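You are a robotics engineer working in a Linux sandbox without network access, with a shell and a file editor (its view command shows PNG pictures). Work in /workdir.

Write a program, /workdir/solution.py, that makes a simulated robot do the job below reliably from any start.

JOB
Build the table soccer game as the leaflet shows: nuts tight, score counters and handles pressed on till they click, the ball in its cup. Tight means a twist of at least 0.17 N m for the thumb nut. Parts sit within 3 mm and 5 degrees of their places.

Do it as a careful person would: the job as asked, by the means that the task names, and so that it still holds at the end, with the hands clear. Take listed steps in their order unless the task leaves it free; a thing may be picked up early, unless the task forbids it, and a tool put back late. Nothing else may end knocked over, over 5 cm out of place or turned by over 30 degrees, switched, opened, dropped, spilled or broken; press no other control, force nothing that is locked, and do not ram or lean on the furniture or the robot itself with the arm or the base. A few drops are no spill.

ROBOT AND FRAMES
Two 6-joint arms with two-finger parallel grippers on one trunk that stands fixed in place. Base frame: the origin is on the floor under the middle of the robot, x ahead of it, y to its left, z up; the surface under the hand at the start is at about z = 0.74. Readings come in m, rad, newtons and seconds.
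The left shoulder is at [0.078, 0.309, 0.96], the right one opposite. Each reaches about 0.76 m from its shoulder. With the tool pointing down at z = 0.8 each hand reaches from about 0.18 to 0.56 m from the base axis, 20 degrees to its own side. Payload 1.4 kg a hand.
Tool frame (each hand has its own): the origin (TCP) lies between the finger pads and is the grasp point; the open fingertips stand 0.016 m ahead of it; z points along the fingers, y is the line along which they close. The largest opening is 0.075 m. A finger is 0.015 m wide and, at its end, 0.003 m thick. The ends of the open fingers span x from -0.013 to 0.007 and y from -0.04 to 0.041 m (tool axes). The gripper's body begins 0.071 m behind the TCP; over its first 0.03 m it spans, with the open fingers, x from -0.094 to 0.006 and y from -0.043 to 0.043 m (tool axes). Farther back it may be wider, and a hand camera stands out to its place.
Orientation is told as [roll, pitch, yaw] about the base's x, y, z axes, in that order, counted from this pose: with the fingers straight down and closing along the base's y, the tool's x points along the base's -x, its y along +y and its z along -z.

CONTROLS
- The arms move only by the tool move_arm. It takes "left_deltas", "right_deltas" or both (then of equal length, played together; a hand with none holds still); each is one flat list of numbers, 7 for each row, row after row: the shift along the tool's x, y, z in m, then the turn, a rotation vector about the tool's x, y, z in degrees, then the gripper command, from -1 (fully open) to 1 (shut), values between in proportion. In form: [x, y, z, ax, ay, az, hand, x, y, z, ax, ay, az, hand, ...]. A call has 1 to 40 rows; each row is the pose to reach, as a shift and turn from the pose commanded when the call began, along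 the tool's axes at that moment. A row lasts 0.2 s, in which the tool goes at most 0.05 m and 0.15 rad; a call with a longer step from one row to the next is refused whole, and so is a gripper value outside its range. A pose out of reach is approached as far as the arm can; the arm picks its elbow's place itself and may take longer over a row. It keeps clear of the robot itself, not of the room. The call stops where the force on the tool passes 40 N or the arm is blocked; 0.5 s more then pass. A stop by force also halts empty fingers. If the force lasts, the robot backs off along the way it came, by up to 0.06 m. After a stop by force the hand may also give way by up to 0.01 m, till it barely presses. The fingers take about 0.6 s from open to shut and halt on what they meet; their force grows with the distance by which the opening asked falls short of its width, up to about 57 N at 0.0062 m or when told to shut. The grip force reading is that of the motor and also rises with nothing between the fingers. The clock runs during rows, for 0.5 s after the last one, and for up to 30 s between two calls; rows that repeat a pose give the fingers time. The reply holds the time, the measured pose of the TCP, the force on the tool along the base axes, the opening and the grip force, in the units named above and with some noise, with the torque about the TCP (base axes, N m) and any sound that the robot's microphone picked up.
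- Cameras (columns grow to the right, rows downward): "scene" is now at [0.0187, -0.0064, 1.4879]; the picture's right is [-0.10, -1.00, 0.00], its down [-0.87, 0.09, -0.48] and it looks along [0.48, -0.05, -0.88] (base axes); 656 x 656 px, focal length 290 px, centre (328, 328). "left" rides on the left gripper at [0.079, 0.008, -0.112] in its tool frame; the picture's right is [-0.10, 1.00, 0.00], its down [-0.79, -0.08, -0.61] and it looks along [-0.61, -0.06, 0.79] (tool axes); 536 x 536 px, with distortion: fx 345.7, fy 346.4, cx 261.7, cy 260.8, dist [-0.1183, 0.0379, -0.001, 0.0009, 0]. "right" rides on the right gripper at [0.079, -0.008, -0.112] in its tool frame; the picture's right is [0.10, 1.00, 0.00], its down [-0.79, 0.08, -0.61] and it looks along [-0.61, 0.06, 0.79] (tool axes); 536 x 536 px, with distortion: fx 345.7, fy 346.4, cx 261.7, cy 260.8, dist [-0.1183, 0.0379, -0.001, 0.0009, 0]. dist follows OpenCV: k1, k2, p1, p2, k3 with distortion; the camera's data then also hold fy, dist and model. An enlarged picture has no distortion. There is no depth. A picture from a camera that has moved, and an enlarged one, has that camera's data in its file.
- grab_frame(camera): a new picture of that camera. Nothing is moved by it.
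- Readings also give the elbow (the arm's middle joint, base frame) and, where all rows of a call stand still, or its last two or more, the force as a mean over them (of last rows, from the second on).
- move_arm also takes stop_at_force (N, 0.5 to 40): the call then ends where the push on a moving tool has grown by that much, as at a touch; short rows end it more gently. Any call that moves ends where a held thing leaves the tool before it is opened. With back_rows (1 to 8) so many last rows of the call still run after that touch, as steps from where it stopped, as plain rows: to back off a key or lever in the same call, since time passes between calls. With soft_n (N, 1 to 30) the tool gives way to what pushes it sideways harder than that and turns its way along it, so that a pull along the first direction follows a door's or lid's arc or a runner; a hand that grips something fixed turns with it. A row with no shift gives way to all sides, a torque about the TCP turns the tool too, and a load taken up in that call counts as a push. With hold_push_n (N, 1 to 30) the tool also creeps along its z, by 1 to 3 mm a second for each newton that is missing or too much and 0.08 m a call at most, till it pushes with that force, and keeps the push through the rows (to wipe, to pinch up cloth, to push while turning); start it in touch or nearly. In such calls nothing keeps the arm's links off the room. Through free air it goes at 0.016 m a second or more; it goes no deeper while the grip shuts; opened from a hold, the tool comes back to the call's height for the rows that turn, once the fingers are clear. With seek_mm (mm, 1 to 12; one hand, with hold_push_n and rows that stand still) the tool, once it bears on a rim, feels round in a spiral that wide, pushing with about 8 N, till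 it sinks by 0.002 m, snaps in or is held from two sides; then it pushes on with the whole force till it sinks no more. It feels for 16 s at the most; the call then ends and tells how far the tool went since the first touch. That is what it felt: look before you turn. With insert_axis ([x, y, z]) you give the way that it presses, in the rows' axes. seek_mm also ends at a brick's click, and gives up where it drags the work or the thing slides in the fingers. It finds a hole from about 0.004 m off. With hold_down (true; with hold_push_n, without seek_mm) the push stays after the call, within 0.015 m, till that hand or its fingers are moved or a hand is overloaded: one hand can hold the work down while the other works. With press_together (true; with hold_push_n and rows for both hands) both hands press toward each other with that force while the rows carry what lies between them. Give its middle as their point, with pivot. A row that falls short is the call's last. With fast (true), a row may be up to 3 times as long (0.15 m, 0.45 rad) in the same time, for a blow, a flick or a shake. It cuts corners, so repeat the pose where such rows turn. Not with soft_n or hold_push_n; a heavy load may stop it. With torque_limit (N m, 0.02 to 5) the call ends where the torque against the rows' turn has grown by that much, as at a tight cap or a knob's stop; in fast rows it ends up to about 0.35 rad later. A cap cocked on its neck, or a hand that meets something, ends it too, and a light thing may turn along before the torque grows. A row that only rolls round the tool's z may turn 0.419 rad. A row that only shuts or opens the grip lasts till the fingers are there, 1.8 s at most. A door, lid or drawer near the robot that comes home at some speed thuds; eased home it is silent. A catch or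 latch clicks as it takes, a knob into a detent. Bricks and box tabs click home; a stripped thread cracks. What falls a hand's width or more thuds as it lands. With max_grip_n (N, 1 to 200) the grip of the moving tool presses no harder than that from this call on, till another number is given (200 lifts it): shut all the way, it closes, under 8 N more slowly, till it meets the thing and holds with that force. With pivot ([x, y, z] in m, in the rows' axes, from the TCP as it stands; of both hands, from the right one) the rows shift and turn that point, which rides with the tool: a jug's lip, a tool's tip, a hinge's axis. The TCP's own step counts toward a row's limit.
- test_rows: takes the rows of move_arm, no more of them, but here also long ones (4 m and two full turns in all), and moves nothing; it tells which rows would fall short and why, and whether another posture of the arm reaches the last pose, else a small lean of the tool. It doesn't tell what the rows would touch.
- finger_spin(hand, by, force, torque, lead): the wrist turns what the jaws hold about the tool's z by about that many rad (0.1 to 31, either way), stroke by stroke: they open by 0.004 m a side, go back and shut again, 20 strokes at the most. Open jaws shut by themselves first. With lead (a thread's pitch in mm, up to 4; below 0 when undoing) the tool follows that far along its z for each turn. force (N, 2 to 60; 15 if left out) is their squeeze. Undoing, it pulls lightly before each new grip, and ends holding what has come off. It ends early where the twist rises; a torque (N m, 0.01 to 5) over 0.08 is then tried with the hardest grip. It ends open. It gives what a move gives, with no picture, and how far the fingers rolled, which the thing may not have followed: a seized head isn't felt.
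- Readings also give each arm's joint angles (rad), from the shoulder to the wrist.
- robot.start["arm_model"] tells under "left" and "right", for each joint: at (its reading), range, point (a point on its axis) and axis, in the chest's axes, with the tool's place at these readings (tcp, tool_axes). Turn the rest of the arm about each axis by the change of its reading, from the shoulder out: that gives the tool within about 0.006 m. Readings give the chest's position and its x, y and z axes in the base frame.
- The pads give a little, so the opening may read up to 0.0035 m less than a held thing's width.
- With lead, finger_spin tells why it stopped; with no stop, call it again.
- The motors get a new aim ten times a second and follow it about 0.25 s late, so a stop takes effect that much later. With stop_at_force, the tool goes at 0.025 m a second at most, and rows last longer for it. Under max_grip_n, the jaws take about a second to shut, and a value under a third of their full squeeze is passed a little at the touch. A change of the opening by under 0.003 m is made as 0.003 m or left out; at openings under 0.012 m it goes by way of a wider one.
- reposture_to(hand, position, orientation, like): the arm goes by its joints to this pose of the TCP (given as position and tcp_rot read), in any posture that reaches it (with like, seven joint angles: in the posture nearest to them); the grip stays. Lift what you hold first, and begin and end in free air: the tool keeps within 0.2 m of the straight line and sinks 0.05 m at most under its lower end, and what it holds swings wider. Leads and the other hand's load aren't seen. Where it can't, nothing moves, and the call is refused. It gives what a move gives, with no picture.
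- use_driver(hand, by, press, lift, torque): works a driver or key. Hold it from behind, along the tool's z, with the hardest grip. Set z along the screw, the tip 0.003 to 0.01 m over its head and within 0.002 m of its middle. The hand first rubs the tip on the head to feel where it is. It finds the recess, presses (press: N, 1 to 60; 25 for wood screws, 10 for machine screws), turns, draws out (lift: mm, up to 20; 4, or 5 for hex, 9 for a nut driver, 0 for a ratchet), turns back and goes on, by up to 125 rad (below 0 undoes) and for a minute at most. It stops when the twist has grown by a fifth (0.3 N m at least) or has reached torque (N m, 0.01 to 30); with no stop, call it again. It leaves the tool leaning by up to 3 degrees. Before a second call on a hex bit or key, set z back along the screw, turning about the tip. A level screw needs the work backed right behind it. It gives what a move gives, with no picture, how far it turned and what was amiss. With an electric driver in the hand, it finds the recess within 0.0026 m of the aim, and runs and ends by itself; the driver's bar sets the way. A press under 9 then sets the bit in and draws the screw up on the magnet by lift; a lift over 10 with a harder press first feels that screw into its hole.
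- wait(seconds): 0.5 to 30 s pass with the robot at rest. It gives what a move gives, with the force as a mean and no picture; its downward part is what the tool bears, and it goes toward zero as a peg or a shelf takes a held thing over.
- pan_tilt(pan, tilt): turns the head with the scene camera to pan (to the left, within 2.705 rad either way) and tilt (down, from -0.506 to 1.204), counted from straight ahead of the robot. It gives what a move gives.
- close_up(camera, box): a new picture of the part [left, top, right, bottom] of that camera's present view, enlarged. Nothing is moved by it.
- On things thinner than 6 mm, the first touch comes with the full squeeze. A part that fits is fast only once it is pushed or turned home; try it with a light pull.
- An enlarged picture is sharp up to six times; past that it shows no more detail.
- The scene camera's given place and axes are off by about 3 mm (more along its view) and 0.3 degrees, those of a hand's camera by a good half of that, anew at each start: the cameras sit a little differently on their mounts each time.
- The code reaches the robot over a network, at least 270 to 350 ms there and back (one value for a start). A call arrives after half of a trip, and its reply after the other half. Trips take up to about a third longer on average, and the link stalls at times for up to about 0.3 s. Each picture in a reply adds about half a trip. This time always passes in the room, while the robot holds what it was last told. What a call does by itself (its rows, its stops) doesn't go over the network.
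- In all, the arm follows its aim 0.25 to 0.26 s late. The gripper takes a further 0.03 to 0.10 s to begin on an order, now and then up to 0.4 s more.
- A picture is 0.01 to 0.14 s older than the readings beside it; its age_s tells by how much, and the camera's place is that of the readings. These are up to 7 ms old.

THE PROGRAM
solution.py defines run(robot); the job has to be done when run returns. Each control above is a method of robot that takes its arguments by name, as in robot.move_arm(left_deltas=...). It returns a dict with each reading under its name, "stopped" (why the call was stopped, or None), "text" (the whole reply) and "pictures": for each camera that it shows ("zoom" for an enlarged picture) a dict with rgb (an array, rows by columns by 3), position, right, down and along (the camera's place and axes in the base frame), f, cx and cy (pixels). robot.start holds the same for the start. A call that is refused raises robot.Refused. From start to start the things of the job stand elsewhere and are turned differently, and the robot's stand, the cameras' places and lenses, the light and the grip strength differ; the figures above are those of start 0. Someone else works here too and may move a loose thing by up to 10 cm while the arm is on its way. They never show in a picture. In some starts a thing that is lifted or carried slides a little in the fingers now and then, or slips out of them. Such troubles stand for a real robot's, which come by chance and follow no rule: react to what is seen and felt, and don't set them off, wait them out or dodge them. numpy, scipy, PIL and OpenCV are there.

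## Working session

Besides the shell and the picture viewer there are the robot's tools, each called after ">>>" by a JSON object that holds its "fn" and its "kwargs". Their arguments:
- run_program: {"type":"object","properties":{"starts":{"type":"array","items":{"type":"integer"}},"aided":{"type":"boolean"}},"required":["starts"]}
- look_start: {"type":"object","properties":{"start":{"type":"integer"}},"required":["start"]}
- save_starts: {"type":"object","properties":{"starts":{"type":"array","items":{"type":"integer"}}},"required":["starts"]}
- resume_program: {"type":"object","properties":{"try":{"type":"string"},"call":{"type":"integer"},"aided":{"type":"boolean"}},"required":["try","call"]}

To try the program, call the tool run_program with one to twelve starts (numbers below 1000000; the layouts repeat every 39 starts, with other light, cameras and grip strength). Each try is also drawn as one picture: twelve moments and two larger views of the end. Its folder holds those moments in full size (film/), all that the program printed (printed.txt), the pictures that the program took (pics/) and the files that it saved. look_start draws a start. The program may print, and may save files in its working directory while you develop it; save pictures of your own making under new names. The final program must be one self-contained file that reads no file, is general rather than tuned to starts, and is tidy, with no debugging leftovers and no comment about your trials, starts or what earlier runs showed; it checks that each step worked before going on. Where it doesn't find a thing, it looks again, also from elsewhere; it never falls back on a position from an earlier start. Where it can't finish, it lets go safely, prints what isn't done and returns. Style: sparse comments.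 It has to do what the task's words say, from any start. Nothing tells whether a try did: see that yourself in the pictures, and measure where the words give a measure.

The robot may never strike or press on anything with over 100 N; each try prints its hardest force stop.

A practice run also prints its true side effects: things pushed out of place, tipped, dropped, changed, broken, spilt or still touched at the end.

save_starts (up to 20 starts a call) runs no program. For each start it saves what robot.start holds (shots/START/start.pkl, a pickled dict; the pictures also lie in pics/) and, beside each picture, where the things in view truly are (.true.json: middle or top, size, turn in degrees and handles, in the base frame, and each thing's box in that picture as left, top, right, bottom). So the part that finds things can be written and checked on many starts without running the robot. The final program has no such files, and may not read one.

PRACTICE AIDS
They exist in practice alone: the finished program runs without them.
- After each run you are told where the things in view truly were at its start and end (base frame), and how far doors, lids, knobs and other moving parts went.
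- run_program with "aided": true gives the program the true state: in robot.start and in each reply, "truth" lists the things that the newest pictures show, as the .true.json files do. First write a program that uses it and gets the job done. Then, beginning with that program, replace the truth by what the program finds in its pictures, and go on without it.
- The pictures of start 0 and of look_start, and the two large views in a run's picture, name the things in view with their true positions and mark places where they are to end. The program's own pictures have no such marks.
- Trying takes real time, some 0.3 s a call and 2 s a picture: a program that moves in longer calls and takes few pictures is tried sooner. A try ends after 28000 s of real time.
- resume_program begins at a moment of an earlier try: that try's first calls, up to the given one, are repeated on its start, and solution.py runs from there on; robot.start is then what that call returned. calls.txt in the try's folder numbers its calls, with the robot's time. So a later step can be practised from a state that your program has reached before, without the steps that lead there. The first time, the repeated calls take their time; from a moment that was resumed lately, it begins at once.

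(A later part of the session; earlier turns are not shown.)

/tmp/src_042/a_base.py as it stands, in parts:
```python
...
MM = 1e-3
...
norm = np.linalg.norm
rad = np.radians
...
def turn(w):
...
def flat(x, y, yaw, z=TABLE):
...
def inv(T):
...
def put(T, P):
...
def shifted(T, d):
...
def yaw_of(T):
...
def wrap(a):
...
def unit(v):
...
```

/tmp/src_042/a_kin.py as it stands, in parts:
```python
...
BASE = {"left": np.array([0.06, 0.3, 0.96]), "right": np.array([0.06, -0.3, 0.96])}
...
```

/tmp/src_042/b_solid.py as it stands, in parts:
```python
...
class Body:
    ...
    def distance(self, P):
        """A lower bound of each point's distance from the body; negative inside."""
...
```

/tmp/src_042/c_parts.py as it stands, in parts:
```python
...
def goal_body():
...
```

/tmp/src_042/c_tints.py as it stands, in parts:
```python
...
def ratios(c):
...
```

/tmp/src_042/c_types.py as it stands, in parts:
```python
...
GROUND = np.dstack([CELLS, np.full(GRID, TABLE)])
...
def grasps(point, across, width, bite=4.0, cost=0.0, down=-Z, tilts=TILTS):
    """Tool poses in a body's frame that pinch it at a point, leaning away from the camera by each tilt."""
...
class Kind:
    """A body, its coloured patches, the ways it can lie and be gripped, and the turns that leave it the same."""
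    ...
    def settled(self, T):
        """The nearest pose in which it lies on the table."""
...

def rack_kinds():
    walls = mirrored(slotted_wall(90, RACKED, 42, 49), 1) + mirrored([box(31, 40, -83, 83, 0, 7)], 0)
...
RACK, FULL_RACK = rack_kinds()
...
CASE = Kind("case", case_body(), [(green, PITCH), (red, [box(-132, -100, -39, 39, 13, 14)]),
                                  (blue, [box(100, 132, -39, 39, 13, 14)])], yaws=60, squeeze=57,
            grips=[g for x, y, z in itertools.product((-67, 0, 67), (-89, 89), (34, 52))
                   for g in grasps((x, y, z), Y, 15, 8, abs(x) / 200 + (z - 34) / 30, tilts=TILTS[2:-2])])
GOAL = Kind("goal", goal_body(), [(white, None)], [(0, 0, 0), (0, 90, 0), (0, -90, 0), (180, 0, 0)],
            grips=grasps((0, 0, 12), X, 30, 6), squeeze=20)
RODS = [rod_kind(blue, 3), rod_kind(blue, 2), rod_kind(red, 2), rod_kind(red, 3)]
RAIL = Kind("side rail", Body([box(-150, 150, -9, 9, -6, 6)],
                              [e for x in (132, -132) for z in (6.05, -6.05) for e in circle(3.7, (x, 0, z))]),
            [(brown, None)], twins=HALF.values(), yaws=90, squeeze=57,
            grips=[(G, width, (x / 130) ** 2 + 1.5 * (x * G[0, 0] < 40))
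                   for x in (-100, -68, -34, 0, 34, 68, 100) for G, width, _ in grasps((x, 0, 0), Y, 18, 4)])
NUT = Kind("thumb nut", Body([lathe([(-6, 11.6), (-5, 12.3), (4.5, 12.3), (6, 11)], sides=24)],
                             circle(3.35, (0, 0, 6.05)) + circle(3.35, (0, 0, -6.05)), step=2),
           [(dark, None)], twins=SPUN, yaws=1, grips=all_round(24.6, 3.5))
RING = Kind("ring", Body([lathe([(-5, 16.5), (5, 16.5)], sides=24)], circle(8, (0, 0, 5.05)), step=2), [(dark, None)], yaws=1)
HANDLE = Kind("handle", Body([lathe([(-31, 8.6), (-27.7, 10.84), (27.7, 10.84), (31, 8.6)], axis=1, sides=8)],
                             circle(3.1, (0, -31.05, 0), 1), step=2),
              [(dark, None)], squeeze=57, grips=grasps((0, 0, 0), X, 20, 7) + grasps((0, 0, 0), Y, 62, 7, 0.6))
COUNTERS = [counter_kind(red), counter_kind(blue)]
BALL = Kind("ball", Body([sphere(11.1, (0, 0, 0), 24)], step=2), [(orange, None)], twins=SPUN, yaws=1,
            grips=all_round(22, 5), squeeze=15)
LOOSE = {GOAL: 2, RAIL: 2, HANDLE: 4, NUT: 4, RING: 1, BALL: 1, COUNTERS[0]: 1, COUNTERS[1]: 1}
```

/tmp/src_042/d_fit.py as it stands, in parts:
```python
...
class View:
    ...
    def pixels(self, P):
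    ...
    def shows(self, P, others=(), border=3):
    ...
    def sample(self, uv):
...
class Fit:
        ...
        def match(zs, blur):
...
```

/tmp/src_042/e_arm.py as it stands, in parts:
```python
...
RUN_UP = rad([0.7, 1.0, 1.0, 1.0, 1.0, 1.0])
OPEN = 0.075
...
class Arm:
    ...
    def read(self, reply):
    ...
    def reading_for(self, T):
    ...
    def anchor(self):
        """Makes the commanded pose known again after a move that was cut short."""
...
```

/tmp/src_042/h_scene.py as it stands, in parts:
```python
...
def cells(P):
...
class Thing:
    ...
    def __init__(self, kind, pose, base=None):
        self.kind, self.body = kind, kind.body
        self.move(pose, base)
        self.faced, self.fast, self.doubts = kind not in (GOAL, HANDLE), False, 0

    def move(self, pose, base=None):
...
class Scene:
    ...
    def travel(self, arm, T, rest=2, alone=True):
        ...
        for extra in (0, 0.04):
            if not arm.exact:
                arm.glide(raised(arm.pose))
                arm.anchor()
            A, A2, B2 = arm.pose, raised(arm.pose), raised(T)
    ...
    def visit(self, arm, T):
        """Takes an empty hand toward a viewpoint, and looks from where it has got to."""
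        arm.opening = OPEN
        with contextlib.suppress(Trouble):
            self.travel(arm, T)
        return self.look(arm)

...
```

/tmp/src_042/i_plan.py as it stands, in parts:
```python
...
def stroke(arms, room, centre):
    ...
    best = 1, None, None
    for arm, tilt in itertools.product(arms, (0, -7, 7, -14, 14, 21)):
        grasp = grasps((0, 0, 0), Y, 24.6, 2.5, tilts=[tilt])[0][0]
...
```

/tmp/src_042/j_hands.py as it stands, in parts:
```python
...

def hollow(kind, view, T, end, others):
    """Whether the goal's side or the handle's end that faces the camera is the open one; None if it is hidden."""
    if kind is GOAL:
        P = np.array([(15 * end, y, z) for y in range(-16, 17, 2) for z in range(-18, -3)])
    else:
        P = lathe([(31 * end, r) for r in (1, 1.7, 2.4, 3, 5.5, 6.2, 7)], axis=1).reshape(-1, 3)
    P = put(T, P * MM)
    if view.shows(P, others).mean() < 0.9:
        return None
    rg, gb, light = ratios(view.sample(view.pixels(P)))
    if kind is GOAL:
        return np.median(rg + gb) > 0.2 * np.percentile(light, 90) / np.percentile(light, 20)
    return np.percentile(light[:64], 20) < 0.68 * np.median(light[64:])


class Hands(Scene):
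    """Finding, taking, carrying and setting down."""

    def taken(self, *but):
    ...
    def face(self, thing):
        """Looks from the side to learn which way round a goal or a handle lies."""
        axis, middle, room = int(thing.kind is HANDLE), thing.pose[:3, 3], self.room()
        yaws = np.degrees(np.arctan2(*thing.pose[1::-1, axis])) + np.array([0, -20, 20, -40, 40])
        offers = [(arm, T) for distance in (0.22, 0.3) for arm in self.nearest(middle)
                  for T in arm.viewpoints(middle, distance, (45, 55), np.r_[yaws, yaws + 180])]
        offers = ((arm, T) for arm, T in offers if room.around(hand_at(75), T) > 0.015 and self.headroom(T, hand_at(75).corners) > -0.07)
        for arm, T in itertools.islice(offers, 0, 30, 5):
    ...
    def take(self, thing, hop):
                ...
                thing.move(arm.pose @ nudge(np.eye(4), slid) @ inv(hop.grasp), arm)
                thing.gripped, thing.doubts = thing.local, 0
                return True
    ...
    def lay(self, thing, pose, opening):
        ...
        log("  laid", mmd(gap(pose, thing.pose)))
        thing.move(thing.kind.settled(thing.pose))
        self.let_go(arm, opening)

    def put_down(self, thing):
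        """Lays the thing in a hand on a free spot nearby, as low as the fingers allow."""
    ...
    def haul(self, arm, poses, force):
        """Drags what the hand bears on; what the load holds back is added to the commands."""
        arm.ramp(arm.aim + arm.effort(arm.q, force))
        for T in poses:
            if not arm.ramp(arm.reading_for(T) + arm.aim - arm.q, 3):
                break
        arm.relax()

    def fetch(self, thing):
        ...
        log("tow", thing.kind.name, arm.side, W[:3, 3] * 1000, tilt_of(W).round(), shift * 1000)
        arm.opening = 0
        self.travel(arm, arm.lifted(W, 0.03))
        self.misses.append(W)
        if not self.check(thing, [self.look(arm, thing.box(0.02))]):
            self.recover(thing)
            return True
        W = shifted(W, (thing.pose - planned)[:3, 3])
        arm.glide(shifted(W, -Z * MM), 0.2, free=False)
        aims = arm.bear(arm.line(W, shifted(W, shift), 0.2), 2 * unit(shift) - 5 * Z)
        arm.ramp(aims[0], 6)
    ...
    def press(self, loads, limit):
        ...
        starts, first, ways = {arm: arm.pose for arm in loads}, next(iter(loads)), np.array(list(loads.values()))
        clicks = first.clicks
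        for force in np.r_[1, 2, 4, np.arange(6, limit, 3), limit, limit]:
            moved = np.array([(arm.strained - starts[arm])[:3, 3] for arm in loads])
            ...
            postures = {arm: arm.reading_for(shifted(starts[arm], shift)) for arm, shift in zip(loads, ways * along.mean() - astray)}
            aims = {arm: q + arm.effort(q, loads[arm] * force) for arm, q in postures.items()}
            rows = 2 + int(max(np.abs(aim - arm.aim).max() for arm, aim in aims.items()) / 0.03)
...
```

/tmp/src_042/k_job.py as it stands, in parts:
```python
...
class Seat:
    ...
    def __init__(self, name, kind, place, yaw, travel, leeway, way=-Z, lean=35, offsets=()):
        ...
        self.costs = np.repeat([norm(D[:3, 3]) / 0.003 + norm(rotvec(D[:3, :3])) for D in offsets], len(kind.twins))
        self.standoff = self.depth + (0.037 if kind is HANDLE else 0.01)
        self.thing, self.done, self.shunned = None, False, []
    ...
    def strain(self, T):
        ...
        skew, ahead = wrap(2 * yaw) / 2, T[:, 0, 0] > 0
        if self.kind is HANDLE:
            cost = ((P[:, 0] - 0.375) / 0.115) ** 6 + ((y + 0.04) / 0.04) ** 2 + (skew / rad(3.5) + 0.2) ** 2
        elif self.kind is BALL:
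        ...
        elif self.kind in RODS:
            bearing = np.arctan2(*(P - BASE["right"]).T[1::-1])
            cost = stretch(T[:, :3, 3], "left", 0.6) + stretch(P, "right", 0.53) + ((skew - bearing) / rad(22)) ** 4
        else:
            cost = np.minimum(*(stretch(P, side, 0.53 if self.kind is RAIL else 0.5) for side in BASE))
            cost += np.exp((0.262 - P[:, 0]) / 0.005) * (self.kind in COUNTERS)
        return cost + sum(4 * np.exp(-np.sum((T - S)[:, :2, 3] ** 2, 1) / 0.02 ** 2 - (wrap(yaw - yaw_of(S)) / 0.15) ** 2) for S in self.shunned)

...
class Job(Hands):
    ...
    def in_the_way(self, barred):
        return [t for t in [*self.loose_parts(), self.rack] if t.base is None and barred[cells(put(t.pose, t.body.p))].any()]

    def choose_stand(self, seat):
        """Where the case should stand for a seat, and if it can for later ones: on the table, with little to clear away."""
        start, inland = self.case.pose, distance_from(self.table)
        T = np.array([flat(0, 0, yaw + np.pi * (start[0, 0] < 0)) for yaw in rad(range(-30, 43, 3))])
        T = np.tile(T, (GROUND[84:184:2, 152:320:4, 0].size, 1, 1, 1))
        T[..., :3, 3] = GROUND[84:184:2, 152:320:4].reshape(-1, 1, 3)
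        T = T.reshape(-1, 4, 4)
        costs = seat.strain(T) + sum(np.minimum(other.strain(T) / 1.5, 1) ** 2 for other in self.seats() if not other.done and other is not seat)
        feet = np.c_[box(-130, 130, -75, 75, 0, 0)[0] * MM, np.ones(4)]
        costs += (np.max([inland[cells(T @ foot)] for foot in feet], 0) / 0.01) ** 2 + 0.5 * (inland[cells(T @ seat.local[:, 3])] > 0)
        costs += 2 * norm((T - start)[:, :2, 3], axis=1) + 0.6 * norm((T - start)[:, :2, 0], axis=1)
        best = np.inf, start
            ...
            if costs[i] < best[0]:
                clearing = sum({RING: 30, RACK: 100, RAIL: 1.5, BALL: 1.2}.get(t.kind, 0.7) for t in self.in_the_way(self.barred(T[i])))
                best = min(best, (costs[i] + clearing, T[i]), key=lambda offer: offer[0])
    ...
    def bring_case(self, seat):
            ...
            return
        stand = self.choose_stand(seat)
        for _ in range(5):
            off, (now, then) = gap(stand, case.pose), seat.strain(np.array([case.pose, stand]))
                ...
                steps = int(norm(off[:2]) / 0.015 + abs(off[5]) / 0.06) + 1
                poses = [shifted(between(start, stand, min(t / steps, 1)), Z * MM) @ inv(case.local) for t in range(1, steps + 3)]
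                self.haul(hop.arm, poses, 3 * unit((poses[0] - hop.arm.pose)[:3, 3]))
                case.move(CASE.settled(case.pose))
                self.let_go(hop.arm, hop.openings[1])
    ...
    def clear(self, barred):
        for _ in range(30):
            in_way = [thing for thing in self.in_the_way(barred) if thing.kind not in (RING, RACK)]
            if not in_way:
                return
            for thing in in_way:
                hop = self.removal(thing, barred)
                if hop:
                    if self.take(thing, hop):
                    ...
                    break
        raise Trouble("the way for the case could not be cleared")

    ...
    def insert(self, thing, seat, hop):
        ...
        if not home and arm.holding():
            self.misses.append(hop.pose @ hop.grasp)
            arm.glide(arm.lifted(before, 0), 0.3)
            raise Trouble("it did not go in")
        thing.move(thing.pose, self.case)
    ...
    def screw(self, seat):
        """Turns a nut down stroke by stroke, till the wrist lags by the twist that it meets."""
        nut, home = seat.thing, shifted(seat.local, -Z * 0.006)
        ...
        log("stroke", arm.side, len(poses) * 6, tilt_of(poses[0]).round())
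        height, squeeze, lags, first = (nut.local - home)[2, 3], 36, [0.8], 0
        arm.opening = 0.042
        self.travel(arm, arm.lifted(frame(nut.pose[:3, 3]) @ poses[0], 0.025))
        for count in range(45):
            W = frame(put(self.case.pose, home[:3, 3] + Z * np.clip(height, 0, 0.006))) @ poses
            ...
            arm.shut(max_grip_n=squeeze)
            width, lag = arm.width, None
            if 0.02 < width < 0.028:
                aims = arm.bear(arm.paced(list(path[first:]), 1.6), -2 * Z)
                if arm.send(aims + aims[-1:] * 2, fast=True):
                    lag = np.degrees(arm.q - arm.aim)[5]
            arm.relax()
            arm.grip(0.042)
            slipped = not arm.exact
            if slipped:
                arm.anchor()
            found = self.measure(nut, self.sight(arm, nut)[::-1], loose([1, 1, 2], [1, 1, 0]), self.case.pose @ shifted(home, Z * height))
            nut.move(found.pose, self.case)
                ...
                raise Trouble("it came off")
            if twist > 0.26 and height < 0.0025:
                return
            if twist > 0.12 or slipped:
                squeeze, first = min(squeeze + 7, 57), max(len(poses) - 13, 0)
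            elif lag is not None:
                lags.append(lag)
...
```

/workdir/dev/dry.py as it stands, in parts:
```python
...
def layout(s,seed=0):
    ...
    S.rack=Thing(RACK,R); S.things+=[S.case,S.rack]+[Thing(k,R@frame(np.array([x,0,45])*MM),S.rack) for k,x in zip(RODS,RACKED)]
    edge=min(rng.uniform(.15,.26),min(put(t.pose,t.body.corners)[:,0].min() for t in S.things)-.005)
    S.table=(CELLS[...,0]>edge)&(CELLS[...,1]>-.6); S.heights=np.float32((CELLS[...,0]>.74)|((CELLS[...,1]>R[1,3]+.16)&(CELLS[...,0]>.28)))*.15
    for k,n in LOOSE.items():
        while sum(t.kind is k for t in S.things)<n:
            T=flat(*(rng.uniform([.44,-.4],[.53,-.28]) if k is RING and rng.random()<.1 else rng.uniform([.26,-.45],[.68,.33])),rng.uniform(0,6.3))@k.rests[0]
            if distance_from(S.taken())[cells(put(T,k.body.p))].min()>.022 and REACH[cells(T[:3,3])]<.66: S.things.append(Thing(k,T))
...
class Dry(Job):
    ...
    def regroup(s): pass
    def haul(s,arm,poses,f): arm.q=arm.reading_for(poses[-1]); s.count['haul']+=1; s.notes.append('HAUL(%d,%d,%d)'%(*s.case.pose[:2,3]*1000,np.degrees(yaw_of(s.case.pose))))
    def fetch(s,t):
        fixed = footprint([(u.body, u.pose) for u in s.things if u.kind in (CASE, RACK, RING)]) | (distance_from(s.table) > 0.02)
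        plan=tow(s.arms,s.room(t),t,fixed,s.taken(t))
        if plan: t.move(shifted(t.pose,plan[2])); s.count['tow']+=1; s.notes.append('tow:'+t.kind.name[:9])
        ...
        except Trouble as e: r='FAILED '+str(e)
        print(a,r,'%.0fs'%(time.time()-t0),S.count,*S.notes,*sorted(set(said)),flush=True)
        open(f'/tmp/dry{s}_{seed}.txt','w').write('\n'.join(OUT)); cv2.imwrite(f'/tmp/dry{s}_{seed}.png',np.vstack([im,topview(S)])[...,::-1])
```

```bash
cd /workdir/dev; ./lf.sh 042_start12 328 345 "hover" 150 | head -20; python3 /tmp/n1.py 042_start12 337 343 left | cut -c1-170;  ./lf.sh 042_start14 372 386 "hover" 150 | head -20; python3 /tmp/n1.py 042_start14 380 386 left | cut -c1-170; grep -l "left the tool" ../runs/0[34]*/log.txt | while read f; do grep -B1 -A1 "left the tool" $f | grep -A1 "left the tool" | grep "TROUBLE" | sed "s|^|$f |"; done | cut -c8-120
```

```text
[331 727s] fit case [-1.2 -1.9 0.9 0.4 0.1 -0.2] 0.9 = 0.9 0.8 1271
[331 727s] fit blue attack rod [0.1 -0.2 -0.0 0.2 3.5 0.0] 0.8 = 0.7 0.6 268
[331 727s] fit blue attack rod [0.1 -0.2 -0.0 0.2 3.5 0.0] 0.8 = 0.7 0.6 268
[331 727s] seated blue attack rod [0.1 -0.2 -0.0 0.2 3.5 0.0] 0.8
[331 727s] DONE blue attack rod
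[331 727s] CHECKPOINT 331
[331 727s] route side rail 2 hops 7.7 left 64 checks [355. 225.] tilts 7.0 7.0
[331 727s] route side rail 1 hops 2.9 right 6 checks [434.6 -253.6] tilts 0.0 0.0
[333 734s] fit side rail [0.9 -2.8 -0.3 -0.0 0.0 -0.5] 0.7 = 0.5 0.9 66
[336 740s] fit side rail [0.8 2.7 0.2 0.3 0.0 0.2] 0.8 = 0.6 0.9 96
[337 746s] at grasp [0.1 -0.4 -0.7 0.3 -0.0 0.0]
[339 748s] width 16.9 18.0 [0.4 0.1 -0.4 0.2 0.0 -0.0]
[340 750s] STOPPED move_arm stopped in row 6 (right hand): the held thing left the tool; the commanded pose is now the measured one
[342 752s] TROUBLE the side rail was dropped
337 move_a 1 rot [0 0] g0.00 t745.8 J [101.9  72.1  91.5 -26.8] F [0.9, -0.5, 0.6] T [-0.05, 0.0, 0.04] w26.3 0.1  
338 move_a 1 rot [0 0] g0.00 t747.3 J [101.9  72.1  91.5 -26.8] F [-0.3, 1.0, 0.1] T [-0.01, -0.05, 0.05] w26.3 0.0  
339 move_a 1 rot [0 0] g0.00 t748.4 J [101.9  72.1  91.5 -26.8] F [1.6, 0.6, 0.3] T [-0.01, 0.01, 0.02] w26.3 0.1  
340 move_a 1 rot [0 0] g0.00 t750.3 J [101.9  72.1  91.5 -26.8] F [1.1, 0.4, 0.3] T [0.01, 0.0, 0.0] w26.3 0.0 stopped in row 6 ( 
341 move_a 1 rot [0 0] g0.00 t751.3 J [101.9  72.1  91.5 -26.8] F [0.6, -0.4, -0.3] T [0.04, 0.01, 0.05] w26.3 0.1  
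342 move_a 1 rot [0 0] g0.00 t752.4 J [101.9  72.1  91.5 -26.8] F [0.1, -0.6, -0.1] T [-0.01, 0.0, -0.01] w26.3 0.0  
343 move_a 1 rot [0 0] g0.00 t753.4 J [101.9  72.1  91.5 -26.8] F [-0.4, -0.2, 0.0] T [0.01, 0.02, -0.01] w26.3 0.0  
[374 834s] fit case [-0.5 -1.8 0.9 -0.1 0.0 -0.2] 0.9 = 0.9 0.9 1160
[374 834s] fit blue attack rod [0.5 -0.9 -0.0 -0.1 0.1 -0.0] 0.8 = 0.7 0.7 310
[374 834s] fit blue attack rod [0.8 -0.9 -0.2 -0.2 -1.6 -0.0] 0.8 = 0.7 0.7 268
[374 834s] seated blue attack rod [0.5 -0.9 -0.0 -0.1 0.1 -0.0] 0.8
[374 834s] DONE blue attack rod
[374 834s] CHECKPOINT 374
[374 834s] route side rail 1 hops 2.8 right 6 checks [336.7 -104.6] tilts 0.0 0.0
[374 834s] route side rail 1 hops 3.1 left 6 checks [336.7 -104.6] tilts 0.0 0.0
[376 842s] fit side rail [1.1 -2.2 -1.3 -0. -0.5 -0.2] 0.9 = 0.8 0.9 104
[379 848s] fit side rail [1.0 2.6 -0.3 0.0 0.2 0.4] 0.8 = 0.7 0.9 106
[380 854s] at grasp [-0.2 0.4 0.1 0.2 0.1 0.2]
[382 856s] width 16.9 18.0 [0.1 0.0 0.0 0.2 0.2 0.1]
[383 857s] STOPPED move_arm stopped in row 5 (right hand): the held thing left the tool; the commanded pose is now the measured one
[385 859s] TROUBLE the side rail was dropped
380 move_a 1 rot [0 0] g0.00 t853.7 J [103.2  71.6  90.6 -24.9] F [0.4, 0.4, -0.3] T [0.0, 0.03, 0.0] w74.8 0.0  
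381 move_a 1 rot [0 0] g0.00 t854.7 J [103.2  71.6  90.6 -24.9] F [0.0, 0.1, -0.5] T [0.02, 0.04, 0.0] w74.8 0.1  
382 move_a 1 rot [0 0] g0.00 t855.7 J [103.2  71.6  90.6 -24.9] F [-0.2, 1.0, 0.6] T [0.02, 0.03, -0.01] w74.8 0.1  
383 move_a 1 rot [0 0] g0.00 t857.4 J [103.2  71.6  90.6 -24.9] F [0.2, 0.0, 0.3] T [-0.01, 0.01, 0.04] w74.8 0.1 stopped in row 5 ( 
384 move_a 1 rot [0 0] g0.00 t858.4 J [103.2  71.6  90.6 -24.9] F [0.0, 0.2, 0.1] T [-0.04, -0.02, -0.02] w74.8 0.0  
385 move_a 1 rot [0 0] g0.00 t859.4 J [103.2  71.6  90.6 -24.9] F [-0.2, -0.6, -0.3] T [-0.03, 0.01, 0.02] w74.8 0.1  
386 move_a 1 rot [0 0] g0.00 t860.5 J [103.2  71.6  90.6 -24.9] F [0.1, -0.5, 1.1] T [0.01, -0.02, 0.05] w74.8 0.1  
/040_start1/log.txt [956 1957s] TROUBLE a stroke was cut short
/040_start1/log.txt [973 1988s] TROUBLE a stroke was cut short
/040_start1/log.txt [996 2028s] TROUBLE a stroke was cut short
/040_start1/log.txt [1013 2060s] TROUBLE a stroke was cut short
/040_start8/log.txt [390 827s] TROUBLE the side rail was dropped
/041_start5/log.txt [305 660s] TROUBLE the side rail was dropped
/041_start5/log.txt [326 706s] TROUBLE the side rail was dropped
/042_start12/log.txt [342 752s] TROUBLE the side rail was dropped
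/042_start14/log.txt [385 859s] TROUBLE the side rail was dropped
```

```bash
cd /workdir/dev; python3 /tmp/n1.py 042_start12 337 343 right | cut -c1-170; python3 /tmp/n1.py 042_start14 381 384 right | cut -c1-170; cat > /tmp/v4.py <<'E'
import sys; sys.path.insert(0,'/workdir/dev')
from env import *
import re
for s in (2,4,7,9,10,11,12,13,14,17):
    run=f'042_start{s}'; L=open(f'/workdir/runs/{run}/log.txt').read().split('\n'); F=[r for r in fits(run) if r['kind']=='side rail']; out=[]
    for i,l in enumerate(L):
        m=re.match(r'\[(\d+) .*width ([\d.]+) 18.0',l)
        if m:
            n=int(m[1]); r=[r for r in F if r['n']<=n][-1]; W=r['views'][0]['tool']; g=inv(r['pose'])@W
            out.append('%s x%+d dir%+d t%d w%.1f%s'%('LR'[int(W[1,3]<0)],g[0,3]*1000,np.sign(g[0,0]),tilt_of(W),float(m[2]),' DROP' if 'left the tool' in L[i+1] else ''))
    print(s,' | '.join(out))
E
python3 /tmp/v4.py
```

```text
337 move_a 23 rot [ 0. -0.] g0.09 t745.8 J [72.4 49.2 90.6 -6.1] F [-0.4, -0.2, 0.8] T [0.0, 0.03, 0.0] w34.1 0.1  
338 move_a 1 rot [0. 0.] g1.00 t747.3 J [72.4 49.2 90.4 -6.2] F [-0.6, 0.7, 0.9] T [-0.01, -0.02, -0.01] w16.9 49.9  
339 move_a 1 rot [0. 0.] g1.00 t748.4 J [72.4 49.2 90.4 -6.2] F [-2.1, 0.1, -0.1] T [0.02, -0.01, -0.01] w16.9 49.7  
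340 move_a 19 rot [  0. -32.] g1.00 t750.3 J [63.7 64.9 90.3 -6.3] F [0.3, 0.8, -1.8] T [-0.01, -0.03, -0.01] w0.0 38.5 stopped in row 6 ( 
341 move_a 1 rot [0. 0.] g1.00 t751.3 J [63.7 64.8 90.4 -6.2] F [-0.8, 0.1, 0.4] T [0.01, -0.01, -0.01] w0.0 38.8  
342 move_a 1 rot [0. 0.] g1.00 t752.4 J [63.7 64.8 90.4 -6.2] F [0.2, -0.2, 0.2] T [-0.01, 0.0, 0.03] w0.0 38.9  
343 move_a 1 rot [0. 0.] g1.00 t753.4 J [63.7 64.8 90.4 -6.2] F [-0.1, 0.7, 0.2] T [-0.02, 0.0, 0.0] w0.0 38.6  
381 move_a 1 rot [0. 0.] g1.00 t854.7 J [115.1  28.3  90.1 -17.1] F [-1.4, -0.1, 0.4] T [-0.02, -0.02, 0.02] w16.9 53.9  
382 move_a 1 rot [0. 0.] g1.00 t855.7 J [115.1  28.3  90.1 -17.2] F [-1.2, -0.8, 0.9] T [-0.02, 0.04, -0.01] w16.9 54.0  
383 move_a 22 rot [ -0. -15.] g1.00 t857.4 J [110.7  42.2  90.1 -17.2] F [-0.4, 0.1, -0.5] T [-0.06, -0.02, 0.02] w0.0 41.8 stopped in row 5 ( 
384 move_a 1 rot [0. 0.] g1.00 t858.4 J [110.7  42.1  90.2 -17.2] F [0.1, 0.1, 1.0] T [-0.03, 0.01, -0.01] w0.0 42.0  
2 R x-73 dir-1 t0 w17.1 | L x-73 dir-1 t14 w17.1 | L x-105 dir-1 t15 w17.1
4 R x-75 dir-1 t0 w17.2 | L x-28 dir+1 t1 w17.2
7 R x-73 dir-1 t0 w17.0 | L x-76 dir-1 t0 w17.0 | L x+74 dir+1 t15 w16.9
9 R x-75 dir-1 t0 w16.9 | L x-76 dir-1 t0 w16.9
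10 L x-74 dir-1 t6 w16.9 | R x-73 dir-1 t14 w16.9
11 R x-74 dir-1 t0 w16.9 | L x-71 dir-1 t0 w16.9
12 R x-74 dir-1 t0 w16.9 DROP | R x-74 dir-1 t0 w16.9 | L x+72 dir+1 t7 w16.9
13 R x-72 dir-1 t0 w16.9 | L x-80 dir-1 t25 w17.2 | L x-75 dir-1 t14 w16.9
14 R x-75 dir-1 t0 w16.9 DROP | R x-74 dir-1 t0 w17.1 | L x-105 dir-1 t14 w17.1 | L x+76 dir+1 t6 w16.9
17 R x-73 dir-1 t0 w16.9 | L x-74 dir-1 t7 w16.9 | L x-73 dir-1 t15 w16.9
```

```bash
cd /workdir/dev; cat > /tmp/e1.py <<'E'
import sys; sys.path.insert(0,'/workdir/dev')
from sub import *
between('j_hands.py','def hollow(','class Hands','''def hollow(kind, view, T, end, others):
    """Whether the goal's side or the handle's end that faces the camera is the open one; None if that is unclear."""
    if kind is GOAL:
        P = np.array([(15 * end, y, z) for y in range(-16, 17, 2) for z in range(-18, -3)]) * MM
    else:
        P = np.array([(x / 2, 31 * end, z / 2) for x in range(-12, 13) for z in range(-12, 13)]) * MM
    if view.shows(put(T, P), others).mean() < 0.9:
        return None
    colours = view.sample(view.pixels(put(T, P)))
    if kind is GOAL:
        rg, gb, light = ratios(colours)
        return np.median(rg + gb) > 0.2 * np.percentile(light, 90) / np.percentile(light, 20)
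    grey = cv2.GaussianBlur(colours.mean(-1).reshape(25, 25), (0, 0), 1.5).ravel() + 1
    darkest = grey[norm(P[:, ::2], axis=1) < 0.004].min() / np.median(grey)
    return None if 0.62 < darkest < 0.82 else darkest < 0.82


''')
sub('j_hands.py',
'''        axis, middle, room = int(thing.kind is HANDLE), thing.pose[:3, 3], self.room()
''','''        axis, middle, room = int(thing.kind is HANDLE), thing.pose[:3, 3], self.room()
        if abs(thing.pose[2, axis]) > 0.7:
            thing.faced = True
            return
''',
'''        thing.move(thing.kind.settled(thing.pose))
        self.let_go(arm, opening)
''','''        thing.move(thing.kind.settled(thing.pose))
        thing.faced &= thing.kind is not GOAL or thing.pose[2, :3] @ thing.lay[2, :3] > 0.7
        self.let_go(arm, opening)
''',
'''thing.gripped, thing.doubts = thing.local, 0''','''thing.gripped, thing.lay, thing.doubts = thing.local, planned, 0''',
'''        """Drags what the hand bears on; what the load holds back is added to the commands."""
        arm.ramp(arm.aim + arm.effort(arm.q, force))
        for T in poses:
            if not arm.ramp(arm.reading_for(T) + arm.aim - arm.q, 3):
                break
        arm.relax()
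''','''        """Drags what the hand grips, and adds what the load holds back to the commands. False if it sticks."""
        arm.ramp(arm.aim + arm.effort(arm.q, force))
        came = all(arm.ramp(arm.reading_for(T) + arm.aim - arm.q, 3) and norm((arm.pose - T)[:3, 3]) < 0.028 for T in poses)
        arm.relax()
        return came
''',
'''        arm.opening = 0
        self.travel(arm, arm.lifted(W, 0.03))
        self.misses.append(W)
''','''        arm.opening = OPEN
        self.travel(arm, arm.lifted(W, 0.04))
        self.misses.append(W)
''',
'''        W = shifted(W, (thing.pose - planned)[:3, 3])
        arm.glide''','''        W = shifted(W, (thing.pose - planned)[:3, 3])
        arm.grip(0)
        arm.glide''',
'''        clicks = first.clicks
''','''        clicks, leads = first.clicks, {arm: np.clip(arm.aim - arm.q, -1.2 * RUN_UP, 1.2 * RUN_UP) for arm in loads}
''',
'''aims = {arm: q + arm.effort(q, loads[arm] * force)''','''aims = {arm: q + leads[arm] + arm.effort(q, loads[arm] * force)''')

sub('c_types.py',
'''GOAL = Kind("goal", goal_body(), [(white, None)], [(0, 0, 0), (0, 90, 0), (0, -90, 0), (180, 0, 0)],
            grips=grasps((0, 0, 12), X, 30, 6), squeeze=20)
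''','''GOAL = goal_kind()
''',
'''def rack_kinds():''','''def goal_kind():
    """Besides the grip that sets it in, it has some on its side walls, clear of the flanges, that can right it."""
    grips = grasps((0, 0, 12), X, 30, 6)
    for side, lean in itertools.product((1, -1), rad(range(0, 181, 15))):
        for T, width, cost in grasps((0, 0, 0), Y, 60, 0, 1.5, -turn(Y * lean * side)[:, 2], [0]):
            tips = put(T, np.array([(-12, 0, 16), (2, 0, 16)]) * MM)
            grips.append((shifted(T, [side * (3.5 * MM - (side * tips[:, 0]).min()), 0, 0.003 * np.cos(lean) - tips[:, 2].mean()]), width, cost))
    rests = [(0, 0, 0), (0, 90, 0), (0, -90, 0), (180, 0, 0)]
    return Kind("goal", goal_body(), [(white, None)], rests, grips=grips, squeeze=20, poises=rests[:1] + rests[:3])


def rack_kinds():''')

sub('i_plan.py','(0, -7, 7, -14, 14, 21)','(0, -7, 7, -14, 14, 21, 28, 33)')

sub('k_job.py',
'''self.standoff = self.depth + (0.037 if kind is HANDLE else 0.01)''','''self.standoff = self.depth + (0.037 if kind in (HANDLE, BALL) else 0.01)''',
'''            bearing = np.arctan2(*(P - BASE["right"]).T[1::-1])
            cost = stretch(T[:, :3, 3], "left", 0.6) + stretch(P, "right", 0.53) + ((skew - bearing) / rad(22)) ** 4
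        else:
            cost = np.minimum(*(stretch(P, side, 0.53 if self.kind is RAIL else 0.5) for side in BASE))
            cost += np.exp((0.262 - P[:, 0]) / 0.005) * (self.kind in COUNTERS)
''','''            cost = stretch(T[:, :3, 3], "left", 0.6) + stretch(P, "right", 0.53) + (aslant["right"] / rad(22)) ** 4
        else:
            far, gain = {RAIL: (0.55, 0), NUT: (0.5, 0), GOAL: (0.5, 0.06)}.get(self.kind, (0.5, 0.02))
            cost = np.minimum(*(stretch(P, side, far + gain * np.minimum(aslant[side] ** 2 / 0.25, 1)) for side in BASE))
            cost += np.exp((0.262 - P[:, 0]) / 0.005) * (self.kind in COUNTERS)
''',
'''        if self.kind is HANDLE:
            cost = ((P''','''        aslant = {side: skew - np.arctan2(*(P - base).T[1::-1]) for side, base in BASE.items()}
        if self.kind is HANDLE:
            cost = ((P''',
'''        return [t for t in [*self.loose_parts(), self.rack] if t.base is None and barred[cells(put(t.pose, t.body.p))].any()]
''','''        return [t for t in self.loose_parts() if t.base is None and t.kind is not RING and barred[cells(put(t.pose, t.body.p))].any()]

    def shoving(self, T):
        """For each of these poses, how hard the case would crowd the ring or the rack on its way there."""
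        start, costs = self.case.pose, 0
        spots = [(t.pose[:3, 3], 0.028) for t in self.things if t.kind is RING] + [(p, 0.1) for p in self.rack.box()[::2]]
        share = np.linspace(0, 1, 9)[:, None]
        spin = np.exp(-1j * (yaw_of(start) + share * wrap(np.arctan2(T[:, 1, 0], T[:, 0, 0]) - yaw_of(start))))
        for point, margin in spots:
            p = spin * ((point - start[:3, 3] - share[..., None] * (T - start)[:, :3, 3]) @ [1, 1j, 0])
            clear = np.maximum(np.abs(p.real) - 0.176, np.abs(p.imag) - 0.095)
            costs += (np.maximum(np.minimum(margin, clear[0]) - clear.min(0), 0) / 0.003) ** 2
        return costs
''',
'''        start, inland = self.case.pose, distance_from(self.table)
''','''        start, inland = self.case.pose, distance_from(~self.table)
''',
'''rad(range(-30, 43, 3))''','''rad(range(-42, 43, 3))''',
'''        T = np.tile(T, (GROUND[84:184:2, 152:320:4, 0].size, 1, 1, 1))
        T[..., :3, 3] = GROUND[84:184:2, 152:320:4].reshape(-1, 1, 3)
        T = T.reshape(-1, 4, 4)
        costs = seat.strain(T) + sum(np.minimum(other.strain(T) / 1.5, 1) ** 2 for other in self.seats() if not other.done and other is not seat)
        feet = np.c_[box(-130, 130, -75, 75, 0, 0)[0] * MM, np.ones(4)]
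        costs += (np.max([inland[cells(T @ foot)] for foot in feet], 0) / 0.01) ** 2 + 0.5 * (inland[cells(T @ seat.local[:, 3])] > 0)
''','''        places = GROUND[84:184:2, 152:320:4].reshape(-1, 1, 3)
        T = np.tile(T, (len(places), 1, 1, 1))
        T[..., :3, 3] = places
        footing = np.min([inland[cells(T @ np.r_[foot * MM, 1])] for foot in box(-130, 130, -75, 75, 0, 0)[0]], 0)
        T, footing = T[footing > 0.003], footing[footing > 0.003]
        costs = seat.strain(T) + sum(np.minimum(other.strain(T) / 1.5, 1) ** 2 for other in self.seats() if not other.done and other is not seat)
        costs += self.shoving(T) + np.exp((0.007 - footing) / 0.003) + 0.5 * ~self.table[cells(T @ seat.local[:, 3])]
''',
'''sum({RING: 30, RACK: 100, RAIL: 1.5, BALL: 1.2}.get(t.kind, 0.7) for t in''','''sum({RAIL: 1.5, BALL: 1.2}.get(t.kind, 0.7) + 10 * t.stuck for t in''',
'''        stand = self.choose_stand(seat)
''','''        stand, rise = self.choose_stand(seat), MM
''',
'''                poses = [shifted(between(start, stand, min(t / steps, 1)), Z * MM) @ inv(case.local) for t in range(1, steps + 3)]
                self.haul(hop.arm, poses, 3 * unit((poses[0] - hop.arm.pose)[:3, 3]))
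''','''                poses = [shifted(between(start, stand, min(t / steps, 1)), Z * (rise if t < steps else MM)) @ inv(case.local)
                         for t in range(1, steps + 3)]
                if not self.haul(hop.arm, poses, 3 * unit((poses[0] - hop.arm.pose)[:3, 3])):
                    rise = 0.009
''',
'''            in_way = [thing for thing in self.in_the_way(barred) if thing.kind not in (RING, RACK)]
''','''            in_way = self.in_the_way(barred)
''',
'''        raise Trouble("the way for the case could not be cleared")''','''        for thing in in_way:
            thing.stuck = True
        raise Trouble("the way for the case could not be cleared")''',
'''            self.misses.append(hop.pose @ hop.grasp)
            arm.glide''','''            self.misses.append(hop.pose @ hop.grasp)
            thing.faced, thing.doubts = seat.kind not in (GOAL, HANDLE), 1
            arm.glide''',
'''height, squeeze, lags, first = (nut.local - home)[2, 3], 36, [0.8], 0''','''height, squeeze, lags, first, slips = (nut.local - home)[2, 3], 36, [0.8], 0, 0''',
'''            width, lag = arm.width, None
''','''            width, lag, slipped = arm.width, None, False
''',
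'''                    lag = np.degrees(arm.q - arm.aim)[5]
''','''                    lag = np.degrees(arm.q - arm.aim)[5]
                slipped = arm.width < width - 0.002
''',
'''            slipped = not arm.exact
            if slipped:
                arm.anchor()
''','''            if not arm.exact:
                arm.anchor()
''',
'''            if twist > 0.26 and height < 0.0025:
                return
            if twist > 0.12 or slipped:
                squeeze, first = min(squeeze + 7, 57), max(len(poses) - 13, 0)
''','''            slips += slipped and height < 0.0025
            if twist > 0.26 and height < 0.0025 or slips > 3:
                return
            if twist > 0.12 or slipped:
                squeeze, first = min(squeeze + 7, 57), len(poses) - 5
''',
'''"""Turns a nut down stroke by stroke, till the wrist lags by the twist that it meets."""''','''"""Turns a nut down stroke by stroke, till the wrist lags by the twist that it meets or the hardest grip slips."""''',
'''        for count in range(45):''','''        for count in range(60):''')
sub('h_scene.py','''self.faced, self.fast, self.doubts = kind not in (GOAL, HANDLE), False, 0''','''self.faced, self.fast, self.stuck, self.doubts = kind not in (GOAL, HANDLE), False, False, 0''')
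E
python3 /tmp/e1.py; cat > /tmp/v5.py <<'E'
import sys; sys.path.insert(0,'/workdir/dev')
from dry import *
print(len(GOAL.grasps),[(int(round(np.degrees(np.arctan2(-G[0,2],-G[2,2])))),int(G[1,1])) for G,w in zip(GOAL.grasps,GOAL.widths) if w>.05])
S=layout(4); g=[t for t in S.things if t.kind is GOAL][0]; seat=S.steps[0][0]
S.things=[S.case,g]; S.case.move(flat(.42,-.1,0))
for rest in range(4):
  for r in (.4,.55,.6,.65):
    row=[]
    for yaw in range(0,360,45):
        g.move(flat(.06+r,-.35,rad(yaw))@GOAL.rests[rest]); OUT.clear()
        hop=route(S.arms,S.room(g),g,seat.fitting(S.arms,S.case.pose),free_spots(GOAL,S.taken(g)))
        row.append('--' if hop is None else '%s/%.0f'%(OUT[-1].split()[2],hop.cost))
    print(rest,r,*row)
E
time OMP_NUM_THREADS=1 python3 /tmp/v5.py
```

```text
62 [(0, 1), (15, 1), (30, 1), (45, 1), (45, -1), (60, 1), (60, -1), (75, 1), (75, -1), (90, 1), (90, -1), (105, 1), (105, -1), (120, 1), (120, -1), (135, 1), (135, -1), (150, -1), (165, -1), (180, -1), (0, -1), (-15, -1), (-30, -1), (-45, 1), (-45, -1), (-60, 1), (-60, -1), (-75, 1), (-75, -1), (-90, 1), (-90, -1), (-105, 1), (-105, -1), (-120, 1), (-120, -1), (-135, 1), (-135, -1), (-150, 1), (-165, 1), (-180, 1)]
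0 0.4 1/2 1/2 1/2 1/2 1/2 2/4 2/4 2/4
0 0.55 2/10 1/4 1/4 1/4 2/10 2/5 2/5 2/5
0 0.6 2/10 2/7 2/6 2/8 2/10 2/7 2/6 2/8
0 0.65 2/10 -- 2/8 -- 2/10 -- 2/8 --
1 0.4 3/15 3/15 2/10 2/10 2/10 2/10 2/10 3/15
1 0.55 3/17 3/17 -- 2/10 2/10 2/10 -- 3/17
1 0.6 3/17 3/19 -- 2/10 2/10 2/11 -- 3/19
1 0.65 3/19 -- -- -- 2/10 -- -- --
2 0.4 2/10 2/10 2/10 3/15 3/15 3/15 2/10 2/10
2 0.55 2/10 2/10 -- 3/17 3/17 3/17 -- 2/10
2 0.6 2/10 2/11 -- 3/19 3/17 3/19 -- 2/10
2 0.65 2/10 -- -- -- 3/19 -- -- --
3 0.4 3/19 3/19 3/19 3/19 3/19 3/19 3/19 3/19
3 0.55 3/19 3/19 -- 3/19 3/19 3/19 -- 3/19
3 0.6 3/19 3/19 -- 3/19 3/19 3/19 -- 3/19
3 0.65 3/19 -- -- -- 3/19 -- -- --
real	0m40.608s
user	0m38.193s
sys	0m2.293s
```

```bash
cd /workdir/dev; python3 - <<'E'
from sub import *
sub('j_hands.py','thing.lay[2, :3]','thing.rested[2, :3]','thing.gripped, thing.lay, thing.doubts','thing.gripped, thing.rested, thing.doubts')
sub('h_scene.py','''        self.move(pose, base)
        self.faced''','''        self.move(pose, base)
        self.gripped = self.rested = None
        self.faced''')
s=open('dry.py').read()
s=s.replace("edge=min(rng.uniform(.15,.26),min(put(t.pose,t.body.corners)[:,0].min() for t in S.things)-.005)",
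"edge=min(S.case.pose[0,3]-rng.uniform(.205,.25),min(put(t.pose,t.body.corners)[:,0].min() for t in S.things)+.01); S.edge=edge")
s=s.replace("T=flat(*(rng.uniform([.44,-.4],[.53,-.28]) if k is RING and rng.random()<.1 else rng.uniform([.26,-.45],[.68,.33])),rng.uniform(0,6.3))@k.rests[0]",
"tries+=1; T=flat(*(S.case.pose[:2,3]+rng.uniform([-.03,-.19-tries/3000],[.045+tries/3000,-.135]) if k is RING else rng.uniform([.26,-.45],[.68,.33])),rng.uniform(0,6.3))@k.rests[0]")
s=s.replace("    for k,n in LOOSE.items():\n        while","    for k,n in sorted(LOOSE.items(),key=lambda i:i[0] is not RING):\n        tries=0\n        while")
s=s.replace("def haul(s,arm,poses,f): arm.q=arm.reading_for(poses[-1]); s.count['haul']+=1; s.notes.append('HAUL(%d,%d,%d)'%(*s.case.pose[:2,3]*1000,np.degrees(yaw_of(s.case.pose))))",
"""def haul(s,arm,poses,f):
        ring=[t for t in s.things if t.kind is RING][0]; d=1
        for T in poses: arm.q=arm.reading_for(T); d=min(d,CASE.body.distance(put(inv(s.case.pose),[ring.pose[:3,3]+Z*.003]))[0]-.0165)
        s.count['haul']+=1; s.notes.append('HAUL(%d,%d,%d)'%(*s.case.pose[:2,3]*1000,np.degrees(yaw_of(s.case.pose)))+' RING%d'%(d*1000)*int(d<.008)); return True""")
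s=s.replace("print(a,r,'%.0fs'%(time.time()-t0),","print(a,r,'e%d %.0fs'%(S.edge*1000,time.time()-t0),")
open('dry.py','w').write(s)
E
export OMP_NUM_THREADS=1; (python3 dry.py 3 0 1 2 4 6 10 13 15 16 18 19 20 > /tmp/d0.txt 2>&1 &) ; timeout 570 python3 dry.py 3:1 10:1 16:1 13:1 6:1 21 22 23 24 25 26 12 17 > /tmp/d1.txt 2>&1; ./dr.sh 300
```

```text
3 ok e302 51s {c37, h8, t3} tow:blue scor (454,-10,41) tow:goal (449,-140,6) N N (499,-60,-38) N (464,-80,41) tow:thumb nut N C40/0 (459,80,41) C20/14 (444,-39,0) H32/36 H H39/40 (439,-40,-2) H24/29 (459,-30,12) br 0 tilt 0 open 38
0 ok e261 50s {c36, h5, t1} (404,-180,-2) tow:side rail (409,-170,8) N N N198 (424,-250,38) N C40/0 C21/0 (409,-40,0) H36/36 H H H29/31 (459,-30,11) br 0 tilt 0 open 38
1 ok e277 46s {c34, h5, t1} tow:red score (444,-10,41) (439,-109,42) N N N (434,-30,-41) N C30/0 C20/14 (419,-20,0) H29/30 H H H33/39 (459,-30,11) br 0 tilt 0 open 38
2 ok e223 49s {c34, h4, t1} (389,-190,5) N N N174 N198 C23/0 (434,-50,0) C40/0 H H H34/39 tow:handle (369,-40,0) H36/36 (459,-30,11) br 0 tilt 0 open 38
4 ok e201 48s {c33, h4, t1} (364,-190,14) N N N (414,-70,0) N C33/0 (364,-50,0) tow:blue scor C21/0 H H H34/37 H33/40 (459,-30,11) br 0 tilt 7 open 38
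6 ok e289 54s {c41, h7, t1} (454,-289,41) (449,-130,32) N N (449,-280,41) N (449,-190,-35) N C40/0 C21/14 (429,-60,0) H H37/40 H33/37 (429,-60,-2) tow:handle H26/29 (459,-40,9) br 0 tilt 0 open 38
10 ok e261 48s {c31, h6, t1} (419,-229,-14) (409,-170,6) N N N (424,-220,41) tow:thumb nut N C40/0 C21/0 (419,-70,0) H35/40 H H (404,-60,-2) H27/32 (459,-30,12) br 0 tilt 0 open 38
13 ok e280 46s {c37, h5, t1} (444,-10,41) (439,-109,42) N N N (444,-100,-41) tow:thumb nut N C30/0 C21/14 (419,-40,0) H29/30 H H H32/39 (459,-30,11) br 0 tilt 0 open 38
15 ok e264 47s {c34, h7, t1} (409,-170,176) (424,-150,-168) N N (424,-150,159) N (429,-90,-138) N tow:blue scor C40/0 (434,-110,141) C25/7 (404,-40,179) H31/32 H H34/40 H39/40 (399,-190,179) br 8 tilt 25 open 28
16 ok e292 49s {c36, h8, t0} (454,-10,41) (444,-130,11) N N (459,-40,-26) N (454,-90,41) N C40/0 (454,90,41) C20/14 (439,-39,0) H34/36 H H (434,-40,-2) H25/30 (459,-30,11) br 0 tilt 0 open 38
18 ok e288 54s {c40, h7, t0} (444,-289,38) (449,-130,32) N N (449,-280,41) N (454,-160,-41) N C27/0 C21/14 (434,-40,0) H H H33/38 (429,-40,-2) H26/30 (459,-30,11) br 0 tilt 0 open 38
3:1 ok e273 46s {c36, h6, t2} (429,-50,-141) tow:goal (434,-109,-140) N N N (414,-60,177) tow:thumb nut N180 C40/0 (434,-20,138) C20/14 (414,-40,177) H27/32 H H39/40 H36/38 (414,-130,-173) br 16 tilt 35 open 32
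10:1 ok e266 54s {c32, h7, t3} (429,-190,162) (429,-140,-164) N N (429,-180,159) N (424,-220,-138) tow:thumb nut N C40/0 C21/0 (434,-50,-179) H33/36 H39/40 H39/40 tow:handle (409,-40,177) tow:handle H27/32 (404,-210,-176) br 8 tilt 25 open 28
16:1 ok e292 40s {c35, h8, t0} (454,-10,-138) (449,-119,-159) N N (459,-40,-138) N (469,-50,146) N C32/0 (454,90,-138) C21/15 (439,-39,-179) H33/37 H H (434,-40,176) H25/30 (429,-110,-177) br 16 tilt 35 open 32
13:1 ok e275 61s {c32, h7, t2} (434,-170,159) (434,-150,-168) N N (444,-150,147) N (439,-249,-138) tow:thumb nut N C40/0 tow:red score C21/0 (429,-60,179) H34/39 H H38/40 (419,-40,176) H27/31 (414,-219,-177) br 8 tilt 25 open 28
6:1 ok e279 47s {c35, h7, t1} (449,-299,-141) (439,-130,-147) N N tow:handle (444,-280,-138) N (444,-200,150) N C40/0 C21/15 (429,-40,-179) H H H34/32 (419,-40,177) H26/32 (414,-239,-179) br 8 tilt 25 open 28
21 ok e194 58s {c33, h5, t1} (364,-190,17) N N N (414,-170,-14) N tow:red score C25/7 C20/0 (419,-50,0) H H H34/39 (344,-40,0) H37/38 (459,-30,11) br 0 tilt 7 open 38
22 ok e193 122s {c31, h6, t31} (369,-190,20) N N N (439,-50,0) tow:thumb nut N C34/0 tow:handle tow:handle tow:handle tow:handle tow:handle tow:handle tow:handle tow:handle tow:handle tow:handle tow:handle tow:handle tow:handle tow:handle tow:handle tow:handle tow:handle tow:handle tow:handle tow:ha
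23 ok e183 46s {c33, h4, t0} (384,-190,2) N N198 N168 N C22/0 (424,-50,0) C36/0 H H H34/39 (339,-40,0) H39/38 (459,-30,12) br 0 tilt 0 open 38
24 ok e236 46s {c32, h5, t0} (384,-170,2) (409,-160,8) N N N (394,-170,41) N C40/7 C22/0 (379,-40,0) H H H34/40 H33/32 (459,-30,11) br 0 tilt 21 open 38
```

```bash
cd /workdir/dev; for d in ../runs/04[012]_start*; do echo -n "${d##*/}: "; awk '/heard snap/{s=1;next} s&&/press/{printf "%s%s ", ($0~/\)\), \(\(|\]\), \(array/?"H":"C"), $4; s=0; next} s{printf "C+ "; s=0}' $d/log.txt; echo; done | grep ": ."; ./dr.sh 200 | tail -n +13 | grep -v "^[0-9]*:1" | tail -5; grep -n "stand\|route handle\|tow" /tmp/dry22_0.txt | sed -n '8,22p' | cut -c1-150
```

```text
041_start0: C18 C12.0 
041_start1: H18 H18 H21 H15.0 
041_start15: C30 C9.0 
041_start6: H21 H21.0 H18 H15.0 
042_start10: C12.0 C19.8 H15 H27.0 
042_start11: C21 C9.0 H21 H27 H24 H18 
042_start12: C24.0 C21 H18 H18 
042_start13: C+ C24 H21 H24 H18.0 
042_start14: C9.0 C27 H21 H21 H24.0 H15.0 
042_start17: C18.0 C15.0 H24 H18 H21.0 H18.0 
042_start2: C27.0 C18.0 H18 H18 H27.0 H21.0 
042_start4: C15.0 
042_start7: C21.0 C15.0 H27 H27.0 H21 H24 
042_start9: C15.0 C21.0 H18 H12 H18 H27 
21 ok e194 58s {c33, h5, t1} (364,-190,17) N N N (414,-170,-14) N tow:red score C25/7 C20/0 (419,-50,0) H H H34/39 (344,-40,0) H37/38 (459,-30,11) br 0 tilt 7 open 38
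22 ok e193 122s {c31, h6, t31} (369,-190,20) N N N (439,-50,0) tow:thumb nut N C34/0 tow:handle tow:handle tow:handle tow:handle tow:handle tow:handle tow:handle tow:handle tow:handle tow:handle tow:h
23 ok e183 46s {c33, h4, t0} (384,-190,2) N N198 N168 N C22/0 (424,-50,0) C36/0 H H H34/39 (339,-40,0) H39/38 (459,-30,12) br 0 tilt 0 open 38
24 ok e236 46s {c32, h5, t0} (384,-170,2) (409,-160,8) N N N (394,-170,41) N C40/7 C22/0 (379,-40,0) H H H34/40 H33/32 (459,-30,11) br 0 tilt 21 open 38
59:route handle 2 hops 4.3 right 22 checks [265. 120.] tilts 7.0 7.0
60:route handle 2 hops 4.3 right 18 checks [295. 120.] tilts 7.0 7.0
61:route handle 2 hops 6.8 left 20 checks [295. 120.] tilts 35.0 35.0
62:route handle 2 hops 4.3 right 22 checks [265. 120.] tilts 7.0 7.0
63:route handle 2 hops 4.3 right 18 checks [295. 120.] tilts 7.0 7.0
64:route handle 2 hops 6.8 left 20 checks [295. 120.] tilts 35.0 35.0
65:route handle 1 hops 2.2 left 4 checks [483.95  95.98] tilts 0.0 0.0
66:route handle 2 hops 5.1 right 30 checks [310. 210.] tilts 15.0 15.0
67:route handle 2 hops 6.8 left 16 checks [370. 180.] tilts 35.0 35.0
68:route handle 1 hops 2.2 left 4 checks [483.95 107.48] tilts 7.0 7.0
70:route handle 2 hops 4.3 right 32 checks [280. 120.] tilts 7.0 7.0
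71:route handle 2 hops 7.3 left 36 checks [370. 180.] tilts 35.0 35.0
72:route handle 2 hops 4.3 right 32 checks [280. 120.] tilts 7.0 7.0
73:route handle 2 hops 7.3 left 36 checks [370. 180.] tilts 35.0 35.0
74:route handle 1 hops 2.2 left 12 checks [349.95  95.98] tilts 7.0 7.0
```

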